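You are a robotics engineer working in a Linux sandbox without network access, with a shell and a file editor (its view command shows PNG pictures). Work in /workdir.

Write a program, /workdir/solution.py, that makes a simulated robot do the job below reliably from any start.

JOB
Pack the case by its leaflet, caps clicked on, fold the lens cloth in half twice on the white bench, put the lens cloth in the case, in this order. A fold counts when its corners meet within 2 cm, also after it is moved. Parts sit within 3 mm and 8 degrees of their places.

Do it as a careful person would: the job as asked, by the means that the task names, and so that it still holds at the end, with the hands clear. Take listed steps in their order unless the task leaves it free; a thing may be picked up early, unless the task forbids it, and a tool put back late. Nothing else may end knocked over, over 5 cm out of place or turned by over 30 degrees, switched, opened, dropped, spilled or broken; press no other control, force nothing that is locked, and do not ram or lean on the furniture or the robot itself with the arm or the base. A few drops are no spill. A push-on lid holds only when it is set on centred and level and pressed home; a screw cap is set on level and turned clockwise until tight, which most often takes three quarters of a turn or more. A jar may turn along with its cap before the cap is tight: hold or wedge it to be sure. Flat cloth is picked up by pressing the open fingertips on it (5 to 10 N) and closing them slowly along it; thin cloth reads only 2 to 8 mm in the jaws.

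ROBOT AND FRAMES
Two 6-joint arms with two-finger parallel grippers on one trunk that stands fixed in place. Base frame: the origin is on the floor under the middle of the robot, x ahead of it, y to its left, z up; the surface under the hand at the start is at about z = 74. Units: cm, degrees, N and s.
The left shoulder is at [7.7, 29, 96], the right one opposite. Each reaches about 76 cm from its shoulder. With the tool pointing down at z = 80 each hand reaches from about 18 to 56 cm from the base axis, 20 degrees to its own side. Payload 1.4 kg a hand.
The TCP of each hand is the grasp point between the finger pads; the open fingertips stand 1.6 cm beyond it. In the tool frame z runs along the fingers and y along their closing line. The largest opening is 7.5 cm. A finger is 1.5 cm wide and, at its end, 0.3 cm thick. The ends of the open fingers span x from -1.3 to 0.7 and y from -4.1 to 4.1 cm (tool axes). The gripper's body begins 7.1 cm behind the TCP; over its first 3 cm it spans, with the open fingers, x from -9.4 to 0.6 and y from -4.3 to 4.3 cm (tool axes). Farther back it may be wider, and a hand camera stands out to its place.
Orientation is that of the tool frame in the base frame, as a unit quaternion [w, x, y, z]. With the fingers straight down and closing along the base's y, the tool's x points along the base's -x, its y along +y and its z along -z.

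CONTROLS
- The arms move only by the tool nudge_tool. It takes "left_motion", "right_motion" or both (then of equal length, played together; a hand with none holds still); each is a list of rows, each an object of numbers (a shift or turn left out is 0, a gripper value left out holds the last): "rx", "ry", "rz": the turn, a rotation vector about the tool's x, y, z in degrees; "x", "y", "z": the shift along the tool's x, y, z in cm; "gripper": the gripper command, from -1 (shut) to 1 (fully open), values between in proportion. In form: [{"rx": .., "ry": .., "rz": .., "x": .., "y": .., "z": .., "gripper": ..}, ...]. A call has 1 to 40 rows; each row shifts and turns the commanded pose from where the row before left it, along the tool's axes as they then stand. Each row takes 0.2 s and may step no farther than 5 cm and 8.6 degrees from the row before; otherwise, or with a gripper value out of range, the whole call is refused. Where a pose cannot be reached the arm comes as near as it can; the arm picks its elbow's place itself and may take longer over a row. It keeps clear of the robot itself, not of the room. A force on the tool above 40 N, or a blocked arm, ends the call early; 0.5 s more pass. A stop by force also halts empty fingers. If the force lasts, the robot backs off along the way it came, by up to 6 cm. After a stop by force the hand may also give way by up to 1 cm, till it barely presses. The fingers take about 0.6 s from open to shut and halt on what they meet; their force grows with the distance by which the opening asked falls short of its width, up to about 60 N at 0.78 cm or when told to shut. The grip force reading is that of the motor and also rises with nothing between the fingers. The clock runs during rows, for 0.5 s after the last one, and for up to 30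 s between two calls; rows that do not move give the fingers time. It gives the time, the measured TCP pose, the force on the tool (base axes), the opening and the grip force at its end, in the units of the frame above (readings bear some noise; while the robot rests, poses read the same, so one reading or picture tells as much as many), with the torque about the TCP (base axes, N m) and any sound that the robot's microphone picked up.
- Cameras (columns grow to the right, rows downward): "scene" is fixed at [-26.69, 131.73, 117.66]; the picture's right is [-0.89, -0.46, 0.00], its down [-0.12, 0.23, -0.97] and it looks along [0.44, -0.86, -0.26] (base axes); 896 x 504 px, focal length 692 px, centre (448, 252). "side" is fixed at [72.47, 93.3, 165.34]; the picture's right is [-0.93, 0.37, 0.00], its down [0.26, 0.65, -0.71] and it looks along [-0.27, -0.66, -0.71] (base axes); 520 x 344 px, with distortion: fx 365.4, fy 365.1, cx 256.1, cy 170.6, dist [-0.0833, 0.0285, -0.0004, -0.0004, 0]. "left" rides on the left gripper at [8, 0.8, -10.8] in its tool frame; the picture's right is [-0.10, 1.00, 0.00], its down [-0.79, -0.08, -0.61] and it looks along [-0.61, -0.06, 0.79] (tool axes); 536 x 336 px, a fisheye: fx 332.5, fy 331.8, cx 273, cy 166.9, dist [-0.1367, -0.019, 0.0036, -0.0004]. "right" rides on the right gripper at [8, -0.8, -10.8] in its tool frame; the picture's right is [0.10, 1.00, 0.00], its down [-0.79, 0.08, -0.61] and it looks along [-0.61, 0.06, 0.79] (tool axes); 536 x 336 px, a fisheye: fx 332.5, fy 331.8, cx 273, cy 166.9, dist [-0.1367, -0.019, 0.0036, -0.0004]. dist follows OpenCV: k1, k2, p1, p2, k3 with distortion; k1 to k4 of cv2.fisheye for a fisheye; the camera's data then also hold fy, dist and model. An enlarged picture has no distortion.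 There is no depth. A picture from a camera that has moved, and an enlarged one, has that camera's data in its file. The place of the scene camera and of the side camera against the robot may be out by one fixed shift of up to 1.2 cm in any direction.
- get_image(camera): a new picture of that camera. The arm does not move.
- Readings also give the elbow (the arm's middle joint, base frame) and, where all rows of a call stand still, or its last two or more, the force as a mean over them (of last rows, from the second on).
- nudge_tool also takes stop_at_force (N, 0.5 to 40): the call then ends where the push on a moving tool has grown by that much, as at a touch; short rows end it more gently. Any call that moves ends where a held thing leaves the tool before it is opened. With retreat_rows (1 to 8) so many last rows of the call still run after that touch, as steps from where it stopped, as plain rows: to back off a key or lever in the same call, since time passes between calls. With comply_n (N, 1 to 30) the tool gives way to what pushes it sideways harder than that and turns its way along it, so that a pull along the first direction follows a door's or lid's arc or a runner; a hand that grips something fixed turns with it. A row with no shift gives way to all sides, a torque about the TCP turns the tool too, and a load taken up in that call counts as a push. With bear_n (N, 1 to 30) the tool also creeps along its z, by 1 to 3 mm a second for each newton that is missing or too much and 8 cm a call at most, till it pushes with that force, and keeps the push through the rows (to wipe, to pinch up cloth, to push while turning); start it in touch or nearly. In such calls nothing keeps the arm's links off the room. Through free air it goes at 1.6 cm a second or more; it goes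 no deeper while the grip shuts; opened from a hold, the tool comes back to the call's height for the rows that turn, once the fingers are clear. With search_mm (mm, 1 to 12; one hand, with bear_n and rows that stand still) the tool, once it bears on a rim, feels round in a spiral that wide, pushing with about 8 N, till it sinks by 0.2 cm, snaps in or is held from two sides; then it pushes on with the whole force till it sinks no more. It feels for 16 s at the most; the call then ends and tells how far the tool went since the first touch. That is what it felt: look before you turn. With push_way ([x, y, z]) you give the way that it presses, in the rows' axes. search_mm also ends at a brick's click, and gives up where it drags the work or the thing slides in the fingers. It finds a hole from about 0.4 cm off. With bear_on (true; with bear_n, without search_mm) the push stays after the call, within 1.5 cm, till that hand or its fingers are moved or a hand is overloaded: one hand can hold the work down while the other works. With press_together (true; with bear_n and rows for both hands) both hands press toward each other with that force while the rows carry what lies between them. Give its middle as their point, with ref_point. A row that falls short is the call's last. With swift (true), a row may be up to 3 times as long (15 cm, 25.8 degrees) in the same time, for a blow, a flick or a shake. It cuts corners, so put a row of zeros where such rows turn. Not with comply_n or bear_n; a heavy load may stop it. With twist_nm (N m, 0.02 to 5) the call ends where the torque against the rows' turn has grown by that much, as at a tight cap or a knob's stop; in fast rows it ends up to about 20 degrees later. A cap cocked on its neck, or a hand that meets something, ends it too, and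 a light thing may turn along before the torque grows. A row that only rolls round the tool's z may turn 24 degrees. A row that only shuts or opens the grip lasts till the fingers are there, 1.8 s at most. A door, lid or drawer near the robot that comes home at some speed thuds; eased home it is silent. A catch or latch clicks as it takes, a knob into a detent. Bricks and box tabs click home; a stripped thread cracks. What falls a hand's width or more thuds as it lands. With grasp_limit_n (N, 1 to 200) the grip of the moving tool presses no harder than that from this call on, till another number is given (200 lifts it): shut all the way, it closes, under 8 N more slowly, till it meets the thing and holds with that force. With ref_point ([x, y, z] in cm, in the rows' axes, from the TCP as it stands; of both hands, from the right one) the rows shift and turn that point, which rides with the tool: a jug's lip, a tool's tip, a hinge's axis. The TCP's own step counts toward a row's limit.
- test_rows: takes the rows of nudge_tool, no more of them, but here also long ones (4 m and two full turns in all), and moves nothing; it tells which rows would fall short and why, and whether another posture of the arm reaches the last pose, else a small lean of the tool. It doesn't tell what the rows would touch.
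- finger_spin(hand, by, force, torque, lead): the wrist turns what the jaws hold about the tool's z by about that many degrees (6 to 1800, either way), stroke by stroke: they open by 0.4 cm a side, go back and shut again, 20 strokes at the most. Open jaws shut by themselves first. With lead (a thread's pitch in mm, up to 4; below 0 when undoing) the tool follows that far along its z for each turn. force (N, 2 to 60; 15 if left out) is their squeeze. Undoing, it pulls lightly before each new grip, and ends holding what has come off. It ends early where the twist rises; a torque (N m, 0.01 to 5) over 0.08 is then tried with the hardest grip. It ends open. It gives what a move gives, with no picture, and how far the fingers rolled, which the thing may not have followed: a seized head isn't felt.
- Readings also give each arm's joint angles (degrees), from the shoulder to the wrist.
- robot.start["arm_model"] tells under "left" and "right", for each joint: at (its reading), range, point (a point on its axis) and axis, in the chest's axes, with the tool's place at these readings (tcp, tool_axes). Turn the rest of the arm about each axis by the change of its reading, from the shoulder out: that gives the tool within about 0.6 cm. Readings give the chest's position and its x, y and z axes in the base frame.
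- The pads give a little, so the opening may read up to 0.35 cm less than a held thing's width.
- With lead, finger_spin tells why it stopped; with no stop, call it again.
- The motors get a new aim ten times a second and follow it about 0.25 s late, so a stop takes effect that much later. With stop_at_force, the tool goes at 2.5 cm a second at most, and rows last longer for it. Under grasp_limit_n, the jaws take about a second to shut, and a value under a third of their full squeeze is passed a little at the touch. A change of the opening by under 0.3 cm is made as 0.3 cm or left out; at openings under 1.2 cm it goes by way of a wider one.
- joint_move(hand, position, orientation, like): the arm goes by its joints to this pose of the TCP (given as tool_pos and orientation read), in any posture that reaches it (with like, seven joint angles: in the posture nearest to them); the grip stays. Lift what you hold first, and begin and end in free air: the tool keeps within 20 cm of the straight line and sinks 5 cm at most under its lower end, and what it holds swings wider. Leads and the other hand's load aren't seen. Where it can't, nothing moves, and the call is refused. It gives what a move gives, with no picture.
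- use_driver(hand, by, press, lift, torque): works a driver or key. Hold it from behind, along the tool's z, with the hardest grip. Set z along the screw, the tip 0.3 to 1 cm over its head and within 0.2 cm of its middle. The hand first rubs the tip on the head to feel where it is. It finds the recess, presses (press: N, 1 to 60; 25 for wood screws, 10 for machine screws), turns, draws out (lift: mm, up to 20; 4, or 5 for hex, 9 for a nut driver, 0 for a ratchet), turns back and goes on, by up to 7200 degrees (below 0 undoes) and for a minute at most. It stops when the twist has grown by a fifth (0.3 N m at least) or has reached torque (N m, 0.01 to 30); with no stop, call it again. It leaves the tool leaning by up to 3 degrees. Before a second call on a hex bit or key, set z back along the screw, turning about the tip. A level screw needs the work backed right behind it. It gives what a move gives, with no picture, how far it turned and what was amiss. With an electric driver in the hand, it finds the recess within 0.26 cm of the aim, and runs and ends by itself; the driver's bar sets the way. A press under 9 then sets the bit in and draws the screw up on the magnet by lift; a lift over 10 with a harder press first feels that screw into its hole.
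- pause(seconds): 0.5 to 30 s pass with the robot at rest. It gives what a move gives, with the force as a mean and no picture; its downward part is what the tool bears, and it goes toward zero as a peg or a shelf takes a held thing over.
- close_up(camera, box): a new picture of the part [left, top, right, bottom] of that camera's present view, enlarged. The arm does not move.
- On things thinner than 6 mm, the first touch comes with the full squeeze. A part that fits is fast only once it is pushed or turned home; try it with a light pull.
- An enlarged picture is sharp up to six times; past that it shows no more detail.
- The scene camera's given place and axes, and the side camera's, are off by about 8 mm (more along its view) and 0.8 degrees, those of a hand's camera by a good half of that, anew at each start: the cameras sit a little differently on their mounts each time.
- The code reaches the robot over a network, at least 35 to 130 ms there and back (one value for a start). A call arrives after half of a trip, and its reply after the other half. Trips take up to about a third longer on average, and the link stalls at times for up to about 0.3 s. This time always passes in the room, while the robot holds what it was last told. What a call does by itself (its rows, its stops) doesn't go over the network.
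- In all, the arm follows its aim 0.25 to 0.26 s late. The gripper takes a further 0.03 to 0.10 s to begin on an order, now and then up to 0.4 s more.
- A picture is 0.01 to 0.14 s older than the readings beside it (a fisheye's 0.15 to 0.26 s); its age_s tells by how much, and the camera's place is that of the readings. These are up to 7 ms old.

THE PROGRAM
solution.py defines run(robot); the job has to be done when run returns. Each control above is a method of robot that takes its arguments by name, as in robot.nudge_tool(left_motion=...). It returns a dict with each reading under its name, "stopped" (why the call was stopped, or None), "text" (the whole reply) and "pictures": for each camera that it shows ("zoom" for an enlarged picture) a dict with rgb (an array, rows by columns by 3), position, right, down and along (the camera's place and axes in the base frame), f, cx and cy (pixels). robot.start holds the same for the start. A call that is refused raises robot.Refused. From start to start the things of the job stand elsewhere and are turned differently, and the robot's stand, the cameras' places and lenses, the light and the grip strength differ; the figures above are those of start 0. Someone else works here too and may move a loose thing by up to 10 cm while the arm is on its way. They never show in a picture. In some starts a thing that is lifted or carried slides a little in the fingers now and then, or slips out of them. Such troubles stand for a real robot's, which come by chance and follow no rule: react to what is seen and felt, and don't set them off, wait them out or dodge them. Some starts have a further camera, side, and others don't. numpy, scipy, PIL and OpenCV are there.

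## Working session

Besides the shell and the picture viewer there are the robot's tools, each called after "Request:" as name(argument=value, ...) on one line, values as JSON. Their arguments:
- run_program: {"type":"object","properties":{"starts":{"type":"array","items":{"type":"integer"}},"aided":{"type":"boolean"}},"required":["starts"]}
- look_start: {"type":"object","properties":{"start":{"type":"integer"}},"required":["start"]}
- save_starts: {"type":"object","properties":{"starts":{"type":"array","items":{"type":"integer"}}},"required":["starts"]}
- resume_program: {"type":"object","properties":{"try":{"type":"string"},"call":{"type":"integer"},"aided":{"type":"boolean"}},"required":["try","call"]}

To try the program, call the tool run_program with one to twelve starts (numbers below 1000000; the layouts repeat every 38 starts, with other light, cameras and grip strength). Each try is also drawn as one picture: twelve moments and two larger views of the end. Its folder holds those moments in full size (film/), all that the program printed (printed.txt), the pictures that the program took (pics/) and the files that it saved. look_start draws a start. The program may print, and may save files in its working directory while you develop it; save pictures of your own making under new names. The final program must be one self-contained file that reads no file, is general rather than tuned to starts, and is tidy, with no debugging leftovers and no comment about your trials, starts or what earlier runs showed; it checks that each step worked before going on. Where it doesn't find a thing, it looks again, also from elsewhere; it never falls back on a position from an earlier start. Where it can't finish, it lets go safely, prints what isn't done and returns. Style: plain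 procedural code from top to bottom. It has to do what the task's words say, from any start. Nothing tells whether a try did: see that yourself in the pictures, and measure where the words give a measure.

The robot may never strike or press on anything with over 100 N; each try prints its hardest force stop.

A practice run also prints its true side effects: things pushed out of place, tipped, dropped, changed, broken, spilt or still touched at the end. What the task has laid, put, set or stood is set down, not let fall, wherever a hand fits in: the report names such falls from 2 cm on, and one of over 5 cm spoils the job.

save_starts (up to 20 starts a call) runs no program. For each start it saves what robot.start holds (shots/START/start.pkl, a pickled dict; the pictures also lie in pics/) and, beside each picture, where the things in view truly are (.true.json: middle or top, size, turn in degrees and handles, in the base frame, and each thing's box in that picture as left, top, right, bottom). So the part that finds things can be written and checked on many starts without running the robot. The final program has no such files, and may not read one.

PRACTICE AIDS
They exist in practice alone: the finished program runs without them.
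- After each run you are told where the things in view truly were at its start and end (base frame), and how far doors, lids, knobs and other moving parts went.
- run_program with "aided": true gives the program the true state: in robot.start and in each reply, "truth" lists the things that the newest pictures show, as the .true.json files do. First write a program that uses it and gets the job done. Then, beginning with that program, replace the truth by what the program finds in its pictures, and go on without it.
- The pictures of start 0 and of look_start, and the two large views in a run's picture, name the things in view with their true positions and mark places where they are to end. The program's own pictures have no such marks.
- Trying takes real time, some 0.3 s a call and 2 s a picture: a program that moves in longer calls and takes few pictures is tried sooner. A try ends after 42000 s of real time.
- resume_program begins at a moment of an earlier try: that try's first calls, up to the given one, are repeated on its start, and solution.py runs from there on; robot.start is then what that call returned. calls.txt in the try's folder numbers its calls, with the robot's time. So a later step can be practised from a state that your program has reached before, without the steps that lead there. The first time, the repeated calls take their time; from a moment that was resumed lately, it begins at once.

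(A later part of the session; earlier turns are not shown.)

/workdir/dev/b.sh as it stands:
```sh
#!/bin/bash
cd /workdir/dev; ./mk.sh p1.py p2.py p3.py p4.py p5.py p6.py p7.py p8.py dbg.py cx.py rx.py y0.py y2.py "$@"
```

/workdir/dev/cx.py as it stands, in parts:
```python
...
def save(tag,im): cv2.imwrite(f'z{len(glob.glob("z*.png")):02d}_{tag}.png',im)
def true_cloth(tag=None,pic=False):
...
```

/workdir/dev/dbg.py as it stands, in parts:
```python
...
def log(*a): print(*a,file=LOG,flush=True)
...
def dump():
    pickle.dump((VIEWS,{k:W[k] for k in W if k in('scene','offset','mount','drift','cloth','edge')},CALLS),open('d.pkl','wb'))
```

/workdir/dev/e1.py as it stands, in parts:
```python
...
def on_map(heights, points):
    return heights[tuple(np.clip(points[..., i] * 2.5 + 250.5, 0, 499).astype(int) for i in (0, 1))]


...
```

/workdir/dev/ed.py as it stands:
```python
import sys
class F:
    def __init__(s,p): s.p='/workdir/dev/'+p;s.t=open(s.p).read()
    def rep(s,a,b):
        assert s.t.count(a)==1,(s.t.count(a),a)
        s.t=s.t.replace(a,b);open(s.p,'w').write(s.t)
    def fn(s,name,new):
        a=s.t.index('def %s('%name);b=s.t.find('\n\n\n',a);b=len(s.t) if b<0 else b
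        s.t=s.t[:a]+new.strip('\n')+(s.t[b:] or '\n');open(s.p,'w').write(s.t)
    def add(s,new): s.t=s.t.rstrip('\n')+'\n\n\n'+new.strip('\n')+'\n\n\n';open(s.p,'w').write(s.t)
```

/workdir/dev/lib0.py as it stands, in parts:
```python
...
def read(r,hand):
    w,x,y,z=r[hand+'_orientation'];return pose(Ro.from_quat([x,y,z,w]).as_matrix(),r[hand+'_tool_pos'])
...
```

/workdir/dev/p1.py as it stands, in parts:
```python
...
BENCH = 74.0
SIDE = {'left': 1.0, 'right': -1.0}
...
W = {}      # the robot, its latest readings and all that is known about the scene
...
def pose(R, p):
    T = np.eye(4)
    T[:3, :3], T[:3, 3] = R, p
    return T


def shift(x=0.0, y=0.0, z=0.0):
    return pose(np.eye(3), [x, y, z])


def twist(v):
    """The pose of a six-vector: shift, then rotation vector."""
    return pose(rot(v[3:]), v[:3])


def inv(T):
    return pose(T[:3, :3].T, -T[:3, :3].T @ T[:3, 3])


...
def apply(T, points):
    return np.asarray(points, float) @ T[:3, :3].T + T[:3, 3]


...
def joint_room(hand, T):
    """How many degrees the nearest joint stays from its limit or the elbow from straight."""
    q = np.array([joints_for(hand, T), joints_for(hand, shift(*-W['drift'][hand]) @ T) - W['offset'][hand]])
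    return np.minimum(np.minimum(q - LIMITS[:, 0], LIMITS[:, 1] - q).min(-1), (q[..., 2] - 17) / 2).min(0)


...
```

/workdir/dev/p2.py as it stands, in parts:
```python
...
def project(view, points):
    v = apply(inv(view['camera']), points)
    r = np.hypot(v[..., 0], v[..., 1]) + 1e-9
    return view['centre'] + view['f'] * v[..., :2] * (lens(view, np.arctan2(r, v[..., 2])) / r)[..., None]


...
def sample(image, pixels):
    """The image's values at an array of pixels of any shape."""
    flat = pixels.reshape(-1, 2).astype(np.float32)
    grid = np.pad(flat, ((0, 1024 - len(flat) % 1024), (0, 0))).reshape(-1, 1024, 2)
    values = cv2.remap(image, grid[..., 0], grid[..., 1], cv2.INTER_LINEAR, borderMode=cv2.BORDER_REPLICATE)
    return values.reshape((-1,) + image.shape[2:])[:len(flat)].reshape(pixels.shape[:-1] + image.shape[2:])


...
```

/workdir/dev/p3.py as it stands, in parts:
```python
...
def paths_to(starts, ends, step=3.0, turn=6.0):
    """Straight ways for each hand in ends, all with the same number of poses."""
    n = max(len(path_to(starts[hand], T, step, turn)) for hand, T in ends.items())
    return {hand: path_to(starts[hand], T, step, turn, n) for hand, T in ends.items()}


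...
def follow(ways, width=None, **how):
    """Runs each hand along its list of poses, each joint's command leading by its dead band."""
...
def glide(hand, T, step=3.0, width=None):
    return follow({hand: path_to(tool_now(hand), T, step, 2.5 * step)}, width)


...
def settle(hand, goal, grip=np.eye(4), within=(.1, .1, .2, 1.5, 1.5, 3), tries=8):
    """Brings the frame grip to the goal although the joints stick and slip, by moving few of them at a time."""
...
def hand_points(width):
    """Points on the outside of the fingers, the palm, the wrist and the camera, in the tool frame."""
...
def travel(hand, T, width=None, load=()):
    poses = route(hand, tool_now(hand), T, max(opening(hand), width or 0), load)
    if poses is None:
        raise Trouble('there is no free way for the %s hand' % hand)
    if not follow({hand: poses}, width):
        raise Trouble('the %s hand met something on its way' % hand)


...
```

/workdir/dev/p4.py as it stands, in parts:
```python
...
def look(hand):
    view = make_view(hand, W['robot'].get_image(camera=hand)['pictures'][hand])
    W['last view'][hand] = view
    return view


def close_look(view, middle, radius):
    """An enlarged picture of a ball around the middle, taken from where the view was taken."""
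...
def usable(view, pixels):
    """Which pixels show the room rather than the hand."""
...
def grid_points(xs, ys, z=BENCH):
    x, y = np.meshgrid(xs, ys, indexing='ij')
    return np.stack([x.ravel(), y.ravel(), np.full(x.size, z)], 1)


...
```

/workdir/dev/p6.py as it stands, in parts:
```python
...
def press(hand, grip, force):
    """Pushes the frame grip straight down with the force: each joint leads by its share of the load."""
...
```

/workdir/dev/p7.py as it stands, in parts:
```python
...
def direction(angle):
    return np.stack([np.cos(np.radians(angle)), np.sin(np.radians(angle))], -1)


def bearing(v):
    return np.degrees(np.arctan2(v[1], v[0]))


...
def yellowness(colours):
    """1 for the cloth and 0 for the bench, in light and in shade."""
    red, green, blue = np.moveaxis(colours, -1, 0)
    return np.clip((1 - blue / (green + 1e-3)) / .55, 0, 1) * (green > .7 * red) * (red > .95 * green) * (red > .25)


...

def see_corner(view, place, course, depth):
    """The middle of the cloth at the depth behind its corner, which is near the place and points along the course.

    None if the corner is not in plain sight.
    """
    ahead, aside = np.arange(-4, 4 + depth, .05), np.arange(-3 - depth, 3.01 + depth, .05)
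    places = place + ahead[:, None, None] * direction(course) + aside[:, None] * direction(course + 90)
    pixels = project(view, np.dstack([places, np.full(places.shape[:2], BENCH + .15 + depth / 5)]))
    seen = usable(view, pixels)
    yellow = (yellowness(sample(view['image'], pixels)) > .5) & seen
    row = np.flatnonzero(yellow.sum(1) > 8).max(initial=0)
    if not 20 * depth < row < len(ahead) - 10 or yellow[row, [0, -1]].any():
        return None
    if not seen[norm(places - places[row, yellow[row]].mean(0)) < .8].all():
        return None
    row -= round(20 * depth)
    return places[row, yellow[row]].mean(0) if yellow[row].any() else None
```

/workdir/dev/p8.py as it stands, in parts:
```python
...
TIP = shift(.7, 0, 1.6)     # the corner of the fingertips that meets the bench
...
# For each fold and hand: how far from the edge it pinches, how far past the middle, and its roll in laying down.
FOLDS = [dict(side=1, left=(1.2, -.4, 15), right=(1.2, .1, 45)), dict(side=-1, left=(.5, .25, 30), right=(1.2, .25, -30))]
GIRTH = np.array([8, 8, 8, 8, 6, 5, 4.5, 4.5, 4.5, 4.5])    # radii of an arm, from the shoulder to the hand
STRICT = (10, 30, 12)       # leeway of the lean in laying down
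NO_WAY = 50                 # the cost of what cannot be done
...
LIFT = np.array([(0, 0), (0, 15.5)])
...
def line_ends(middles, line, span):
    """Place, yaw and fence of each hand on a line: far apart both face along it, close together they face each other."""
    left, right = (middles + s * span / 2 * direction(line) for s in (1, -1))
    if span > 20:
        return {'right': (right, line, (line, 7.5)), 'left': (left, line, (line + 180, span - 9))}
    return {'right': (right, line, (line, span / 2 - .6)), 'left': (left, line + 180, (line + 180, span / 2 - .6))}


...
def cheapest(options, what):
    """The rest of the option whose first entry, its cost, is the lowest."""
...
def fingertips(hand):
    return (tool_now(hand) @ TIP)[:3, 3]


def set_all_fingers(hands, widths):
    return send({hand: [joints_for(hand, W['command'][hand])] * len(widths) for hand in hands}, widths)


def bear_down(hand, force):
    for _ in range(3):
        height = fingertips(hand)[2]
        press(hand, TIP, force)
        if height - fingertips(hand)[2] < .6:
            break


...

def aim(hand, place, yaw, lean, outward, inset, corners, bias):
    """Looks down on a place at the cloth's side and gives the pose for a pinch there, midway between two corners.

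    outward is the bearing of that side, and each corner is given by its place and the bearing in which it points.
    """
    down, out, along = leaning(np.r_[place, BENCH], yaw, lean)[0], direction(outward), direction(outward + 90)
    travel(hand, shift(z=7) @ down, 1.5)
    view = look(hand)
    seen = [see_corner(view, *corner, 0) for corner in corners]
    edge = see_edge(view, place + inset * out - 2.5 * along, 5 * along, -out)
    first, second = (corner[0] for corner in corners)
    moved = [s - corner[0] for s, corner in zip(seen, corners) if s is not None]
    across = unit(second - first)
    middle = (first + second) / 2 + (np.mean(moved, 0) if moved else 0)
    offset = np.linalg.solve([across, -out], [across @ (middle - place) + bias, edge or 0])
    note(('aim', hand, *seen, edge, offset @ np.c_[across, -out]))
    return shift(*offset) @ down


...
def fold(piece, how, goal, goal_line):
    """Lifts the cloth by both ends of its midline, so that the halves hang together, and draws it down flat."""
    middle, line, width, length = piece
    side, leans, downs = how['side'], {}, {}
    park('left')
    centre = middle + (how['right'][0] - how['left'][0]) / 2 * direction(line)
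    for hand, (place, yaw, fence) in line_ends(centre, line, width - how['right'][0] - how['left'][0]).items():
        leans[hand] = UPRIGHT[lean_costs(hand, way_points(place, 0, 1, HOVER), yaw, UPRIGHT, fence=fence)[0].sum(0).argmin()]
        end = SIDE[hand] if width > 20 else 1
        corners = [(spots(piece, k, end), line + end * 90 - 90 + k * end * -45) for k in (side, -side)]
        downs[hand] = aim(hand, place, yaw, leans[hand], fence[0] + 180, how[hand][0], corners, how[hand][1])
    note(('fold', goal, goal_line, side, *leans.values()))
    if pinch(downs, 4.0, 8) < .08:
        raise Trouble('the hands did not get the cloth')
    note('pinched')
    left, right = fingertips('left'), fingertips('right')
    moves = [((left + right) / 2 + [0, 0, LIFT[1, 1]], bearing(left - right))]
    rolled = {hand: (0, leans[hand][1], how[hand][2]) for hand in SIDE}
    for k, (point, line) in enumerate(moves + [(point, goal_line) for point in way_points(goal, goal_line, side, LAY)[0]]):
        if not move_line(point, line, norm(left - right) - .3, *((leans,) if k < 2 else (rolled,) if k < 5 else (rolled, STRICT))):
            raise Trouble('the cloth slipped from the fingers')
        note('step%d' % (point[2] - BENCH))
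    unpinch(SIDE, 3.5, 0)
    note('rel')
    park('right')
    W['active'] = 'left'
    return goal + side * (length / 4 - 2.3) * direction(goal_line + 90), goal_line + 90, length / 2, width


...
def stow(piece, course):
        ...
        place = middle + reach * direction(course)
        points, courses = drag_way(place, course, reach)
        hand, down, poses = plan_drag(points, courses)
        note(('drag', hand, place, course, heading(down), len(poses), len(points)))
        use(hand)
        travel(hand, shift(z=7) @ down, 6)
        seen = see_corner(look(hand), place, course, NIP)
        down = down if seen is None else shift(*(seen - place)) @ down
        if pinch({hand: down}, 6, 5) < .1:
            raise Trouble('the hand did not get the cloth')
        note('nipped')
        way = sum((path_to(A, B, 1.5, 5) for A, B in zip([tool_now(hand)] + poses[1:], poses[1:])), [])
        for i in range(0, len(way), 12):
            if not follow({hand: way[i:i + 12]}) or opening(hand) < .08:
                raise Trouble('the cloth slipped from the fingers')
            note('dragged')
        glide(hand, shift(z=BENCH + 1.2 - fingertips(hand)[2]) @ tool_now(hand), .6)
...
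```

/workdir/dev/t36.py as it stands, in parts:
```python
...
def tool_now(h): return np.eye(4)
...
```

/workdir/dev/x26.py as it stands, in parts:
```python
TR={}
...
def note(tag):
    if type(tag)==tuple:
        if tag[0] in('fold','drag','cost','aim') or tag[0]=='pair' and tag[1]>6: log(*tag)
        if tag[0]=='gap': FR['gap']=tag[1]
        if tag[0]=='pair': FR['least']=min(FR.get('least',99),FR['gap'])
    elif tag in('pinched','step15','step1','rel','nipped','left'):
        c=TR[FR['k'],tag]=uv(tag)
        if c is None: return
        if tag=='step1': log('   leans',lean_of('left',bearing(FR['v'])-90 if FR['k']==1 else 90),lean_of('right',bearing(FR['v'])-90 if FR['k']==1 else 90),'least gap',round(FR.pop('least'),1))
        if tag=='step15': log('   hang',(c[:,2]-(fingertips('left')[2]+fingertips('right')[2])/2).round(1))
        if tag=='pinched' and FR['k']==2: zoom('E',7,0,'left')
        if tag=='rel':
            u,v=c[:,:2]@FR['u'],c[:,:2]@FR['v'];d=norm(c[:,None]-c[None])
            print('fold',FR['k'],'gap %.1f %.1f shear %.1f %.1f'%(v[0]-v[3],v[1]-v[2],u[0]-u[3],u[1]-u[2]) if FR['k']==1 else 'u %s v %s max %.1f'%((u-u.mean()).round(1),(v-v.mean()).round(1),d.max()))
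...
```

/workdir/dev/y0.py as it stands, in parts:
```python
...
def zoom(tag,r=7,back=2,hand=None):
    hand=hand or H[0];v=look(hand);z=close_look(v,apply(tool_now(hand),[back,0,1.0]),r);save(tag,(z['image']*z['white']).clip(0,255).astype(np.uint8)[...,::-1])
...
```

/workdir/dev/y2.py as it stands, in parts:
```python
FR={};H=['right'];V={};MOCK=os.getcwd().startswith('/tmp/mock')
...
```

```bash
cd /workdir/dev; python3 - <<'E'
from ed import *
f=F('p8.py')
f.rep("left=(1.2, -.4, 15), right=(1.2, .1, 45)), dict(side=-1, left=(.5, .25, 30)","left=(1.2, -.4, 0), right=(1.2, .1, 45)), dict(side=-1, left=(.7, .25, 30)")
f.rep("def aim(hand, place, yaw, lean,",'''def pose_to_see(hand, down, places):
    """The pose nearest to a hover over down at which the hand's camera shows most of the ground around the places."""
    view, wrist = W['open view'][hand], shift(-4.4, 0, -24)
    around = np.vstack([grid_points([x - 1.6, x + 1.6], [y - 1.6, y + 1.6]) for x, y in places])
    options = []
    for tilt, height, _ in grid_points(np.arange(0, 36, 5), np.arange(7, 20)):
        T = shift(z=height) @ down @ wrist @ twist([0, 0, 0, 0, tilt, 0]) @ inv(wrist)
        cloud = apply(T, hand_points(4))
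        if (T @ TIP)[2, 3] > BENCH + 5.5 and (cloud[:, 2] > on_map(W['floor'], cloud) + 1.5).all():
            hidden = ~usable(view, project(view, apply(view['tool'] @ inv(T), around)))
            options.append((hidden.sum() + tilt / 25 + height / 15 + np.maximum(1 - joint_room(hand, T), 0), T))
    return cheapest(options, 'look at the cloth')[0]


def aim(hand, place, yaw, lean,''')
f.rep("""    travel(hand, shift(z=7) @ down, 1.5)
    view = look(hand)
    seen = [see_corner(view, *corner, 0) for corner in corners]
""","""    travel(hand, pose_to_see(hand, down, [corner[0] for corner in corners]), 4)
    view = look(hand)
    glide(hand, shift(z=4) @ down)
    seen = [see_corner(view, *corner, 0) for corner in corners]
""")
f.rep("""    return {'right': (right, line, (line, span / 2 - .6)), 'left': (left, line + 180, (line + 180, span / 2 - .6))}""",
"""    return {'right': (right, line, (line, 3.5)), 'left': (left, line + 180, (line + 180, span - 4.3))}""")
f.fn('pinch','''
def land(hand, down, width, force):
    """Presses the open fingertips on the cloth at the pose."""
    glide(hand, shift(z=.8) @ down, 1.5, width)
    settle(hand, shift(z=.8) @ down, within=(.15, .15, .4, .7, .7, 3))
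    glide(hand, shift(z=-.2) @ down, .4)
    bear_down(hand, force)


def land_on_hem(hand, down, width, force, outward):
    """Presses the fingertips on the hem of the lower layer, close beside the edge of the upper one."""
    for _ in range(4):
        land(hand, down, width, force)
        tips = fingertips(hand)
        lower, upper = see_layers(close_look(look(hand), tips, 4), tips, outward)
        inward = (upper - .45 if upper - lower > .9 else min(upper - .2, lower + .45)) if np.isfinite(upper) else lower + .55
        note(('hem', lower, upper, inward))
        if abs(inward) < .22:
            break
        press(hand, TIP, 0)
        glide(hand, shift(z=1.2) @ down, 1)
        down = shift(*-inward * direction(outward)) @ down


def pinch(hands, width, force):
    """Closes the fingers along the cloth on which they press; gives the thinnest hold."""
    W['squeeze'].update(dict.fromkeys(hands, 200))
    if not set_all_fingers(hands, np.r_[np.arange(width, 1.25, -.35), 0, 0]):
        for hand in hands:
            press(hand, TIP, force)
        set_all_fingers(hands, [0, 0])
    for hand in hands:
        press(hand, TIP, 0)
    return min(map(opening, hands))
''')
f.rep("""    note(('fold', goal, goal_line, side, *leans.values()))
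    if pinch(downs, 4.0, 8) < .08:""","""    note(('fold', goal, goal_line, side, *leans.values()))
    land('right', downs['right'], GAPE[0], 8)
    if width > 20:
        land('left', downs['left'], GAPE[0], 8)
    else:
        land_on_hem('left', downs['left'], GAPE[0], 8, line)
    note('landed')
    if pinch(downs, GAPE[0], 8) < .08:""")
f.rep("""        if pinch({hand: down}, 6, 5) < .1:""","""        land(hand, down, 6, 5)
        if pinch([hand], 6, 5) < .1:""")
f.rep("STRICT = ","GAPE = [4.2]\nSTRICT = ")
f.rep("moves = [((left + right) / 2 + [0, 0, LIFT[1, 1]], bearing(left - right))]","""moves = [((left + right) / 2 + [0, 0, LIFT[1, 1]], bearing(left - right))]
    follow(paths_to({hand: tool_now(hand) for hand in SIDE}, {hand: shift(z=3.5) @ tool_now(hand) for hand in SIDE}, 1))
    note('raised')""")
f=F('p7.py')
f.rep("def see_corner(",'''def see_layers(view, tips, outward):
    """How far inward of the fingertips lie the edges of the lower and of the upper layer; infinite for one not seen."""
    across, along = np.arange(-2.5, 2.5, .025), np.linspace(-1.3, 1.3, 14)
    places = tips[:2] + along[:, None, None] * direction(outward + 90) - across[:, None] * direction(outward)
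    colours = cv2.blur(sample(view['image'], project(view, np.dstack([places, np.full(places.shape[:2], tips[2])]))), (3, 3))
    yellow = yellowness(colours)
    lower = np.median(across[3:-3][(yellow[:, 6:] - yellow[:, :-6]).argmax(1)])
    light = colours[..., :2].mean(2)
    dark = (1 - light[:, 5:-5] / np.minimum(light[:, 10:], light[:, :-10])) * (across[5:-5] > lower + .2)
    found = across[5:-5][dark.argmax(1)]
    agreed = (abs(found - np.median(found)) < .2) & (dark.max(1) > .03)
    return lower, np.median(found) if agreed.mean() > .6 else np.inf


def see_corner(''')
E
python3 - <<'E'
s=open('/workdir/dev/x26.py').read()
s=s.replace("if tag[0] in('fold','drag','cost','aim')","if tag[0] in('fold','drag','aim','hem')")
s=s.replace("    elif tag in('pinched',","""    elif tag in('landed','raised'):
        n=len(VIEWS)
        for h in SIDE:
            v=look(h);z=close_look(v,fingertips(h),5.5)
            if h=='left' and FR['k']==2: save(tag,(z['image']*z['white']).clip(0,255).astype(np.uint8)[...,::-1])
        c=TR[FR['k'],tag]=true_cloth()
        for w in VIEWS[n:]: w.update(tag=(FR['k'],tag),truth=c,tips={h:tool_now(h) for h in SIDE})
        dump();log(tag,len(CALLS))
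    elif tag in('pinched',""")
s=s.replace("        if tag=='pinched' and FR['k']==2: zoom('E',7,0,'left')\n","")
s=s.replace("tag in('pinched','step15',","tag in('pinched','step15','step16',").replace("if tag=='step15'","if tag in('step15','step16')")
open('/workdir/dev/x26.py','w').write(s)
E
./b.sh x26.py; time timeout 550 python3 mock.py 14; grep -v -e '   fit' -e settle /tmp/mock/log.txt | cut -c1-200 | grep -v ' u \['
```

```text
fold 1 gap -1.3 -1.2 shear 28.4 28.3
fold 2 u [-12.5 -15.7  12.4  15.7] v [ 15.8 -12.1 -15.8  12.1] max 40.2
MOCK 14 done 104 calls 371 s sim 54 s real
FLAT call 79 (array([56.75, 29.28]), 82.87498474121094, 27.6558837890625, 28.152023315429688)
flat [[45.1, 44.9, 74.1], [41.9, 17.0, 74.1], [70.0, 13.3, 74.1], [73.3, 41.2, 74.1]] open 1.0 top 74.2 gaps [28.4 28.1 28.3 28.1]
aim right None [41.97 17.05] -0.41029753202636726 [-0.82 -0.41]
aim left [72.26 40.99] [44.74 44.68] -0.030193535723797304 [-0.45 -0.03]
fold [47.18 13.33] -10 1 [-36.  45.   0.] [ 0. 35.  0.]
landed 98
raised 106
   hang [-15.4 -15.4 -15.4 -15.4]
pair 16.370876479743178
   leans [-0. 35.  0.] [-36.   5.  30.] least gap 4.6
strip rect [56.57 26.81] [83.16 22.95 27.68] 4
STRIP call 124 (array([48., 18.]), 80, 14.076011657714844, 27.6558837890625)
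aim right None None None [ 0.25 -0.  ]
aim left None None None [ 0.25 -0.  ]
fold [35.39 18.  ] 90 -1 [ 0. 35.  0.] [ 0. 15.  0.]
hem -0.3875000000000075 inf 0.16249999999999254
landed 143
raised 151
   hang [-15.4 -15.4 -15.4 -15.4]
   leans [-0. 15. 30.] [  0.  35. -30.] least gap 7.9
packet rect [56.11 24.14] [82.87 17.36 27.66] 4
PACKET call 169 (array([40., 18.]), 180, 13.82794189453125, 14.076011657714844)
real	0m54.813s
user	1m15.155s
sys	0m4.051s
```

Request:
run_program(starts=[61,52,46,49,43,42,68], aided=true)

```text
start 61: the program ran to its end; ended at 284 s after 159 calls; force stops 0; side effects: none; picture: runs/056_start61/film.png
truly, at the start (base frame, cm): polish tin middle [35.1, -39.2, 75.6], turned 99.0 degrees; eye loupe middle [44.4, -17.0, 75.8], turned 0.0 degrees; lens brush middle [43.0, -9.6, 77.8], turned -24.0 degrees; dust blower middle [37.4, -20.7, 78.6], turned -95.0 degrees; swab tube middle [32.8, -27.6, 77.5], turned -59.0 degrees; lens cleaner middle [43.8, -31.3, 78.1], turned 73.0 degrees; cleaner cap middle [41.1, 3.3, 75.3], turned -56.0 degrees; swab cap middle [33.9, 7.1, 74.7], turned -25.0 degrees; polish cap middle [33.4, -12.1, 74.6], turned 20.0 degrees; lens cloth middle [51.1, 27.5, 74.0], its own corners [[40.8, 45.5, 74.1], [33.4, 18.4, 74.1], [60.6, 10.4, 74.1], [68.1, 37.5, 74.1]], 100% lying open; white bench top [64.0, 3.5, 74.0], turned -90.0 degrees; case top [58.0, -20.9, 74.5], turned -90.0 degrees; blue case middle [58.0, -14.5, 75.2], turned -90.0 degrees
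truly, at the end (base frame, cm): polish tin middle [35.1, -39.2, 75.6], turned 99.0 degrees; eye loupe middle [44.4, -17.0, 75.8], turned 0.0 degrees; lens brush middle [43.0, -9.6, 77.8], turned -24.0 degrees; dust blower middle [37.4, -20.7, 78.6], turned -95.0 degrees; swab tube middle [32.8, -27.6, 77.5], turned -59.0 degrees; lens cleaner middle [43.8, -31.3, 78.1], turned 73.0 degrees; cleaner cap middle [41.1, 3.3, 75.3], turned -56.0 degrees; swab cap middle [33.9, 7.1, 74.7], turned -25.0 degrees; polish cap middle [33.4, -12.1, 74.6], turned 20.0 degrees; lens cloth middle [48.0, 12.8, 74.5], its own corners [[54.6, 19.9, 74.4], [53.3, 19.8, 74.1], [54.7, 20.1, 74.1], [55.0, 18.5, 74.2]], 25% lying open; white bench top [64.0, 3.5, 74.0], turned -90.0 degrees; case top [58.0, -20.9, 74.5], turned -90.0 degrees; blue case middle [58.0, -14.5, 75.2], turned -90.0 degrees
fold 1 gap 0.5 -0.1 shear -0.5 -0.3
fold 2 u [ 0.2 -1.1  0.3  0.6] v [ 0.3  0.2  0.5 -1.1] max 2.1

start 52: the program ran to its end; ended at 330 s after 166 calls; force stops 0; side effects: none; picture: runs/056_start52/film.png
truly, at the start (base frame, cm): polish tin middle [41.4, -38.1, 75.6], turned -83.0 degrees; eye loupe middle [48.7, -14.3, 75.8], turned -99.0 degrees; lens brush middle [47.9, -7.1, 77.8], turned -152.0 degrees; dust blower middle [57.4, -45.2, 78.6], turned 39.0 degrees; swab tube middle [49.5, -30.1, 77.5], turned 164.0 degrees; lens cleaner middle [42.0, -27.0, 78.1], turned -85.0 degrees; cleaner cap middle [38.3, 5.8, 75.3], turned 114.0 degrees; swab cap middle [45.7, 2.6, 74.7], turned -108.0 degrees; polish cap middle [39.2, -13.2, 74.6], turned -110.0 degrees; lens cloth middle [58.0, 28.8, 74.0], its own corners [[45.1, 44.9, 74.1], [41.9,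 17.0, 74.1], [70.0, 13.3, 74.1], [73.3, 41.2, 74.1]], 100% lying open; white bench top [69.0, 3.5, 74.0], turned -90.0 degrees; case top [63.0, -20.9, 74.5], turned -90.0 degrees; blue case middle [63.0, -14.5, 75.2], turned -90.0 degrees
truly, at the end (base frame, cm): polish tin middle [41.4, -38.1, 75.6], turned -83.0 degrees; eye loupe middle [48.7, -14.3, 75.8], turned -99.0 degrees; lens brush middle [47.8, -7.3, 77.8], turned -152.0 degrees; dust blower middle [57.4, -45.2, 78.6], turned 39.0 degrees; swab tube middle [49.5, -30.1, 77.5], turned 164.0 degrees; lens cleaner middle [42.0, -27.0, 78.1], turned -85.0 degrees; cleaner cap middle [38.3, 5.8, 75.3], turned 114.0 degrees; swab cap middle [45.7, 2.6, 74.7], turned -108.0 degrees; polish cap middle [39.2, -13.2, 74.6], turned -110.0 degrees; lens cloth middle [45.3, 17.3, 74.5], its own corners [[52.4, 23.3, 74.3], [50.8, 23.8, 74.1], [52.3, 23.6, 74.1], [52.1, 24.3, 74.2]], 26% lying open; white bench top [69.0, 3.5, 74.0], turned -90.0 degrees; case top [63.0, -20.9, 74.5], turned -90.0 degrees; blue case middle [63.0, -14.5, 75.2], turned -90.0 degrees
fold 1 gap 0.7 0.2 shear -0.6 -0.6
fold 2 u [ 0.5 -1.1  0.4  0.2] v [-0.5  0.  -0.2  0.5] max 1.7

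start 46: the program ran to its end; ended at 315 s after 178 calls; force stops 0; side effects: none; picture: runs/056_start46/film.png
truly, at the start (base frame, cm): polish tin middle [41.1, -10.8, 75.6], turned -3.0 degrees; eye loupe middle [34.8, -17.7, 75.8], turned 104.0 degrees; lens brush middle [42.3, -1.6, 77.8], turned 65.0 degrees; dust blower middle [47.3, -39.2, 78.6], turned 63.0 degrees; swab tube middle [33.3, -25.3, 77.5], turned -130.0 degrees; lens cleaner middle [42.4, -24.7, 78.1], turned -38.0 degrees; cleaner cap middle [41.7, 9.1, 75.3], turned -91.0 degrees; swab cap middle [32.6, 3.0, 74.7], turned 162.0 degrees; polish cap middle [43.9, -18.2, 74.6], turned 85.0 degrees; lens cloth middle [54.9, 33.3, 74.0], its own corners [[37.9, 45.0, 74.1], [43.1, 17.3, 74.1], [71.0, 22.0, 74.1], [65.9, 49.7, 74.1]], 100% lying open; white bench top [64.0, 8.5, 74.0], turned -90.0 degrees; case top [58.0, -15.9, 74.5], turned -90.0 degrees; blue case middle [58.0, -9.5, 75.2], turned -90.0 degrees
truly, at the end (base frame, cm): polish tin middle [41.1, -10.8, 75.6], turned -3.0 degrees; eye loupe middle [38.0, -23.2, 75.8], turned 106.0 degrees; lens brush middle [42.3, -1.6, 77.8], turned 65.0 degrees; dust blower middle [47.3, -39.2, 78.6], turned 63.0 degrees; swab tube middle [33.3, -25.3, 77.5], turned -130.0 degrees; lens cleaner middle [42.4, -24.7, 78.1], turned -38.0 degrees; cleaner cap middle [41.7, 9.1, 75.3], turned -91.0 degrees; swab cap middle [32.6, 3.0, 74.7], turned 162.0 degrees; polish cap middle [43.9, -18.2, 74.6], turned 85.0 degrees; lens cloth middle [40.0, 20.8, 74.6], its own corners [[47.4, 24.7, 74.4], [46.2, 26.1, 74.1], [47.4, 26.1, 74.1], [47.3, 27.7, 74.1]], 27% lying open; white bench top [64.0, 8.5, 74.0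], turned -90.0 degrees; case top [58.0, -15.9, 74.5], turned -90.0 degrees; blue case middle [58.0, -9.5, 75.2], turned -90.0 degrees
fold 1 gap 0.6 0.1 shear -0.6 -0.6
fold 2 u [ 0.3 -0.9  0.3  0.2] v [-1.5 -0.1 -0.1  1.5] max 3.0

start 49: the program ran to its end; ended at 244 s after 121 calls; force stops 1, the hardest at 40 N; side effects: ck cloth is still touched; picture: runs/056_start49/film.png
truly, at the start (base frame, cm): polish tin middle [38.0, -22.0, 75.6], turned -149.0 degrees; eye loupe middle [39.4, -46.9, 75.8], turned -65.0 degrees; lens brush middle [28.4, -19.5, 77.8], turned 173.0 degrees; dust blower middle [30.0, -39.6, 78.6], turned -156.0 degrees; swab tube middle [38.0, -32.6, 77.5], turned -173.0 degrees; lens cleaner middle [34.2, -14.1, 78.1], turned 105.0 degrees; cleaner cap middle [33.0, -5.1, 75.3], turned 153.0 degrees; swab cap middle [38.8, -6.2, 74.7], turned -56.0 degrees; polish cap middle [29.2, -28.3, 74.6], turned 79.0 degrees; lens cloth middle [51.2, 20.3, 74.0], its own corners [[39.4, 37.3, 74.1], [34.4, 9.7, 74.1], [62.2, 4.1, 74.1], [67.3, 31.7, 74.1]], 100% lying open; white bench top [59.0, -6.5, 74.0], turned -90.0 degrees; case top [53.0, -30.9, 74.5], turned -90.0 degrees; blue case middle [53.0, -24.5, 75.2], turned -90.0 degrees
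truly, at the end (base frame, cm): polish tin middle [38.0, -22.0, 75.6], turned -149.0 degrees; eye loupe middle [39.4, -46.9, 75.8], turned -65.0 degrees; lens brush middle [28.4, -19.5, 77.8], turned 173.0 degrees; dust blower middle [30.0, -39.6, 78.6], turned -156.0 degrees; swab tube middle [38.0, -32.6, 77.5], turned -173.0 degrees; lens cleaner middle [34.2, -14.1, 78.1], turned 105.0 degrees; cleaner cap middle [33.0, -5.1, 75.3], turned 153.0 degrees; swab cap middle [38.8, -6.2, 74.7], turned -56.0 degrees; polish cap middle [29.2, -28.3, 74.6], turned 79.0 degrees; lens cloth middle [46.9, 16.6, 74.1], its own corners [[61.6, 23.1, 74.2], [33.6, 23.7, 74.1], [33.1, 23.7, 74.1], [61.2, 22.3, 74.1]], 53% lying open; white bench top [59.0, -6.5, 74.0], turned -90.0 degrees; case top [53.0, -30.9, 74.5], turned -90.0 degrees; blue case middle [53.0, -24.5, 75.2], turned -90.0 degrees
fold 1 gap 0.9 0.1 shear -0.4 -0.5
FAILED line 54, in _answer
Refused: it found no way there; nothing moved

start 43: the program ran to its end; ended at 320 s after 171 calls; force stops 0; side effects: none; picture: runs/056_start43/film.png
truly, at the start (base frame, cm): polish tin middle [38.4, -30.8, 75.6], turned 38.0 degrees; eye loupe middle [37.1, -14.2, 75.8], turned -1.0 degrees; lens brush middle [30.1, -13.9, 77.8], turned -83.0 degrees; dust blower middle [44.8, -44.4, 78.6], turned 178.0 degrees; swab tube middle [28.4, -23.6, 77.5], turned 72.0 degrees; lens cleaner middle [37.7, -4.5, 78.1], turned 145.0 degrees; cleaner cap middle [31.8, 7.7, 75.3], turned 27.0 degrees; swab cap middle [33.0, 2.2, 74.7], turned 22.0 degrees; polish cap middle [36.9, -22.5, 74.6], turned -29.0 degrees; lens cloth middle [47.9, 27.9, 74.0], its own corners [[32.5, 41.6, 74.1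], [34.2, 13.5, 74.1], [62.5, 14.7, 74.1], [60.8, 42.8, 74.1]], 100% lying open; white bench top [59.0, 3.5, 74.0], turned -90.0 degrees; case top [53.0, -20.9, 74.5], turned -90.0 degrees; blue case middle [53.0, -14.5, 75.2], turned -90.0 degrees
truly, at the end (base frame, cm): polish tin middle [38.4, -30.8, 75.6], turned 38.0 degrees; eye loupe middle [37.1, -14.2, 75.8], turned -1.0 degrees; lens brush middle [30.1, -13.9, 77.8], turned -83.0 degrees; dust blower middle [44.8, -44.4, 78.6], turned 178.0 degrees; swab tube middle [28.4, -23.6, 77.5], turned 72.0 degrees; lens cleaner middle [37.7, -4.5, 78.1], turned 145.0 degrees; cleaner cap middle [31.8, 7.7, 75.3], turned 27.0 degrees; swab cap middle [33.0, 2.2, 74.7], turned 22.0 degrees; polish cap middle [36.9, -22.5, 74.6], turned -29.0 degrees; lens cloth middle [39.4, 19.0, 74.5], its own corners [[46.1, 25.9, 74.3], [43.9, 26.1, 74.1], [46.2, 25.4, 74.1], [45.8, 26.1, 74.2]], 27% lying open; white bench top [59.0, 3.5, 74.0], turned -90.0 degrees; case top [53.0, -20.9, 74.5], turned -90.0 degrees; blue case middle [53.0, -14.5, 75.2], turned -90.0 degrees
fold 1 gap 0.7 -0.1 shear -0.4 -0.3
fold 2 u [ 0.6 -1.6  0.7  0.3] v [ 0.   0.2 -0.5  0.2] max 2.4

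start 42: the program ran to its end; ended at 289 s after 165 calls; force stops 0; side effects: none; picture: runs/056_start42/film.png
truly, at the start (base frame, cm): polish tin middle [31.2, -34.3, 75.6], turned -82.0 degrees; eye loupe middle [37.9, -22.4, 75.8], turned -93.0 degrees; lens brush middle [37.7, -28.2, 77.8], turned 51.0 degrees; dust blower middle [34.0, -43.2, 78.6], turned 106.0 degrees; swab tube middle [38.0, -8.8, 77.5], turned -84.0 degrees; lens cleaner middle [29.7, -26.4, 78.1], turned -116.0 degrees; cleaner cap middle [36.3, -3.0, 75.3], turned 171.0 degrees; swab cap middle [28.4, -4.0, 74.7], turned -64.0 degrees; polish cap middle [29.4, -19.3, 74.6], turned -78.0 degrees; lens cloth middle [47.6, 25.7, 74.0], its own corners [[33.2, 40.5, 74.1], [32.8, 12.4, 74.1], [61.1, 11.4, 74.1], [61.6, 39.5, 74.1]], 100% lying open; white bench top [59.0, -1.5, 74.0], turned -90.0 degrees; case top [53.0, -25.9, 74.5], turned -90.0 degrees; blue case middle [53.0, -19.5, 75.2], turned -90.0 degrees
truly, at the end (base frame, cm): polish tin middle [31.2, -34.3, 75.6], turned -82.0 degrees; eye loupe middle [37.9, -22.4, 75.8], turned -93.0 degrees; lens brush middle [37.7, -28.2, 77.8], turned 51.0 degrees; dust blower middle [34.0, -43.2, 78.6], turned 106.0 degrees; swab tube middle [38.0, -8.8, 77.5], turned -84.0 degrees; lens cleaner middle [29.7, -26.4, 78.1], turned -116.0 degrees; cleaner cap middle [36.3, -3.0, 75.3], turned 171.0 degrees; swab cap middle [28.4, -4.0, 74.7], turned -64.0 degrees; polish cap middle [29.4, -19.3, 74.6], turned -78.0 degrees; lens cloth middle [36.9, 8.9, 74.5], its own corners [[44.1, 15.5, 74.4], [41.0, 14.3, 74.0], [44.0, 15.8, 74.1], [44.2, 14.4, 74.2]], 27% lying open; white bench top [59.0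, -1.5, 74.0], turned -90.0 degrees; case top [53.0, -25.9, 74.5], turned -90.0 degrees; blue case middle [53.0, -19.5, 75.2], turned -90.0 degrees
fold 1 gap 0.7 -0.1 shear -0.5 -0.4
fold 2 u [ 0.8 -2.3  0.7  0.9] v [ 0.5 -0.7  0.8 -0.6] max 3.4

start 68: the program ran to its end; ended at 269 s after 173 calls; force stops 0; side effects: ck cloth is still touched; picture: runs/056_start68/film.png
truly, at the start (base frame, cm): polish tin middle [40.2, -47.1, 75.6], turned -83.0 degrees; eye loupe middle [38.0, -30.1, 75.8], turned 155.0 degrees; lens brush middle [36.6, -22.4, 77.8], turned -58.0 degrees; dust blower middle [31.2, -43.0, 78.6], turned -77.0 degrees; swab tube middle [24.5, -21.0, 77.5], turned 141.0 degrees; lens cleaner middle [35.8, -13.5, 78.1], turned 143.0 degrees; cleaner cap middle [41.7, -3.5, 75.3], turned -29.0 degrees; swab cap middle [30.8, -3.3, 74.7], turned 1.0 degrees; polish cap middle [30.8, -22.9, 74.6], turned -96.0 degrees; lens cloth middle [46.5, 15.8, 74.0], its own corners [[27.8, 24.5, 74.1], [37.6, -1.7, 74.1], [64.3, 7.4, 74.1], [54.6, 33.8, 74.1]], 100% lying open; white bench top [59.0, -6.5, 74.0], turned -90.0 degrees; case top [53.0, -30.9, 74.5], turned -90.0 degrees; blue case middle [53.0, -24.5, 75.2], turned -90.0 degrees
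truly, at the end (base frame, cm): polish tin middle [40.2, -47.1, 75.6], turned -83.0 degrees; eye loupe middle [38.0, -30.1, 75.8], turned 155.0 degrees; lens brush middle [36.6, -22.4, 77.8], turned -58.0 degrees; dust blower middle [31.2, -43.0, 78.6], turned -77.0 degrees; swab tube middle [24.5, -21.0, 77.5], turned 141.0 degrees; lens cleaner middle [35.8, -13.5, 78.1], turned 143.0 degrees; cleaner cap middle [41.7, -3.5, 75.3], turned -29.0 degrees; swab cap middle [30.8, -3.3, 74.7], turned 1.0 degrees; polish cap middle [30.8, -22.9, 74.6], turned -96.0 degrees; lens cloth middle [47.0, 13.6, 74.3], its own corners [[61.3, 18.1, 74.2], [34.6, 20.0, 74.2], [33.4, 20.4, 74.1], [61.3, 19.0, 74.1]], 50% lying open; white bench top [59.0, -6.5, 74.0], turned -90.0 degrees; case top [53.0, -30.9, 74.5], turned -90.0 degrees; blue case middle [53.0, -24.5, 75.2], turned -90.0 degrees
fold 1 gap -0.3 -0.3 shear -0.6 -0.7
FAILED aise Trouble('the hands did not get the cloth')
<run_path>.Trouble: the hands did not get the cloth
```

```bash
cd /workdir; cat > dev/fs.py <<'E'
import sys,glob,re
for d in sorted(glob.glob(f'/workdir/runs/{sys.argv[1]}_start*'),key=lambda s:int(s.split('start')[-1])):
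    out=[]
    for l in open(d+'/log.txt'):
        l=l.strip();r=lambda s:re.sub(r'\s+',' ',re.sub(r'(\d\.\d\d)\d+',r'\1',s))
        if l.startswith('aim') and 'None' in l.split('] [')[0][:40] and l.count('None')>1: out.append(r(l))
        elif l.startswith('hem'): out.append(r(l))
        elif l.startswith('pinched'): out.append('P'+r(l.split('max')[1]))
        elif l.startswith(('hang','leans')): out.append(r(l).replace('least gap','g'))
        elif l.startswith('STRIP'): out.append('\n     '+r(l)[:14])
        elif l.startswith(('!','<run','again','check')): out.append(r(l)[:90])
    print(d.split('start')[-1],' | '.join(out))
E
python3 dev/fs.py 056; python3 - <<'E'
import cv2,glob,numpy as np
rows=[]
for tag in('landed','raised'):
    ims=[]
    for s in (61,52,46,49,43,42,68):
        f=glob.glob(f'/workdir/runs/056_start{s}/z*_{tag}.png');im=cv2.imread(f[0]) if f else np.zeros((9,9,3),np.uint8);im=cv2.resize(im,(380,380),interpolation=cv2.INTER_AREA)[60:320];cv2.putText(im,str(s),(5,25),0,.8,(0,0,255),2);ims.append(im)
    ims.append(0*im);rows.append(ims)
cv2.imwrite('/workdir/v/a.png',np.vstack([np.hstack(r[i:i+4]) for i in(0,4) for r in rows]))
E
```

```text
42 P [24.8 25. ] w 0.17 0.19 63 | hang [-12.3 -12.4 -12.6 -11.6] | leans [ 1. 25. -0.] [-0. 35. 45.] g 6.0 | 
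     STRIP call 84  | hem -0.32 0.97 0.52 | hem -0.90 inf -0.35 | hem -0.72 inf -0.17 | P [0.8 0.7] w 0.21 0.21 129 | hang [-10.9 -10.2 -10.9 -11.2] | leans [-0. 26. 29.] [ -1. 45. -30.] g 5.8
43 P [24.6 24.9] w 0.15 0.18 78 | hang [-12.2 -12.5 -12.7 -12. ] | leans [ 1. 24. 0.] [-0. 25. 45.] g 5.9 | 
     STRIP call 99  | hem -0.37 1.06 0.61 | hem -0.97 0.54 0.09 | P [0.6 0.7] w 0.39 0.28 137 | hang [-10.8 -9.8 -11.8 -11. ] | leans [-0. 26. 29.] [ -0. 35. -30.] g 5.8
46 P [24.8 24.9] w 0.2 0.16 79 | hang [-11.5 -13.5 -13.4 -10.6] | leans [ 0. 25. 0.] [ 0. 35. 45.] g 7.1 | 
     STRIP call 100 | hem -0.37 1.06 0.61 | hem -0.82 inf -0.27 | hem -0.85 inf -0.30 | hem -0.61 inf -0.06 | P [0.8 0.8] w 0.35 0.27 146 | hang [-11.3 -10.8 -11.6 -10.9] | leans [-0. 25. 30.] [ -0. 36. -30.] g 6.2
49 P [24.9 25.2] w 0.18 0.18 63 | hang [-12.2 -12.9 -13.2 -11.2] | leans [-0. 24. 0.] [-0. 35. 45.] g 6.9 | 
     STRIP call 86  | hem -2.42 -1.45 -1.90 | ! 113 stopped in row 2 (left hand): the force on the tool passed its limit at 40 N (the re
52 P [24.9 24.9] w 0.17 0.17 78 | hang [-12. -12.9 -13. -11.3] | leans [-0. 34. 0.] [ 0. 36. 45.] g 6.0 | 
     STRIP call 100 | hem -0.32 0.94 0.49 | hem -0.67 0.57 0.12 | P [0.7 1.2] w 0.2 0.17 132 | hang [-11.4 -10.7 -11.8 -11.4] | leans [-0. 25. 29.] [ -1. 46. -31.] g 7.7
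61 P [24.7 25. ] w 0.19 0.17 62 | hang [-11.8 -12.5 -12.8 -11.8] | leans [ 0. 24. 0.] [ 0. 35. 45.] g 6.6 | 
     STRIP call 85  | hem -0.47 0.96 0.51 | hem -1.01 0.49 0.04 | P [0.5 0.7] w 0.19 0.17 126 | hang [-10.9 -9.5 -11.2 -11.4] | leans [-1. 26. 29.] [ -0. 35. -30.] g 5.7
68 P [24.5 24.3] w 0.17 0.17 63 | hang [-12.3 -13. -12.9 -11.2] | leans [-0. 24. 0.] [-0. 35. 44.] g 6.7 | 
     STRIP call 85  | hem -0.47 1.37 0.92 | hem -0.76 1.04 0.59 | hem -0.67 1.08 0.63 | ! 138 None left hand out of reach, approached as far as the arm can: row 2 (row 2: the arm | ! 140 None left hand out of reach, approached as far as the arm can: row 2 (row 2: the arm | ! 142 None left hand out of reach, approached as far as the arm can: row 2 (row 2: the arm | ! 144 None left hand out of reach, approached as far as the arm can: row 2 (row 2: the arm | ! 148 None left hand out of reach, approached as far as the arm can: row 1 (row 1: the arm | ! 150 None left hand out of reach, approached as far as the arm can: row 2 (row 2: the arm | hem -0.52 1.24 0.79 | <run_path>.Trouble: the hands did not get the cloth
```

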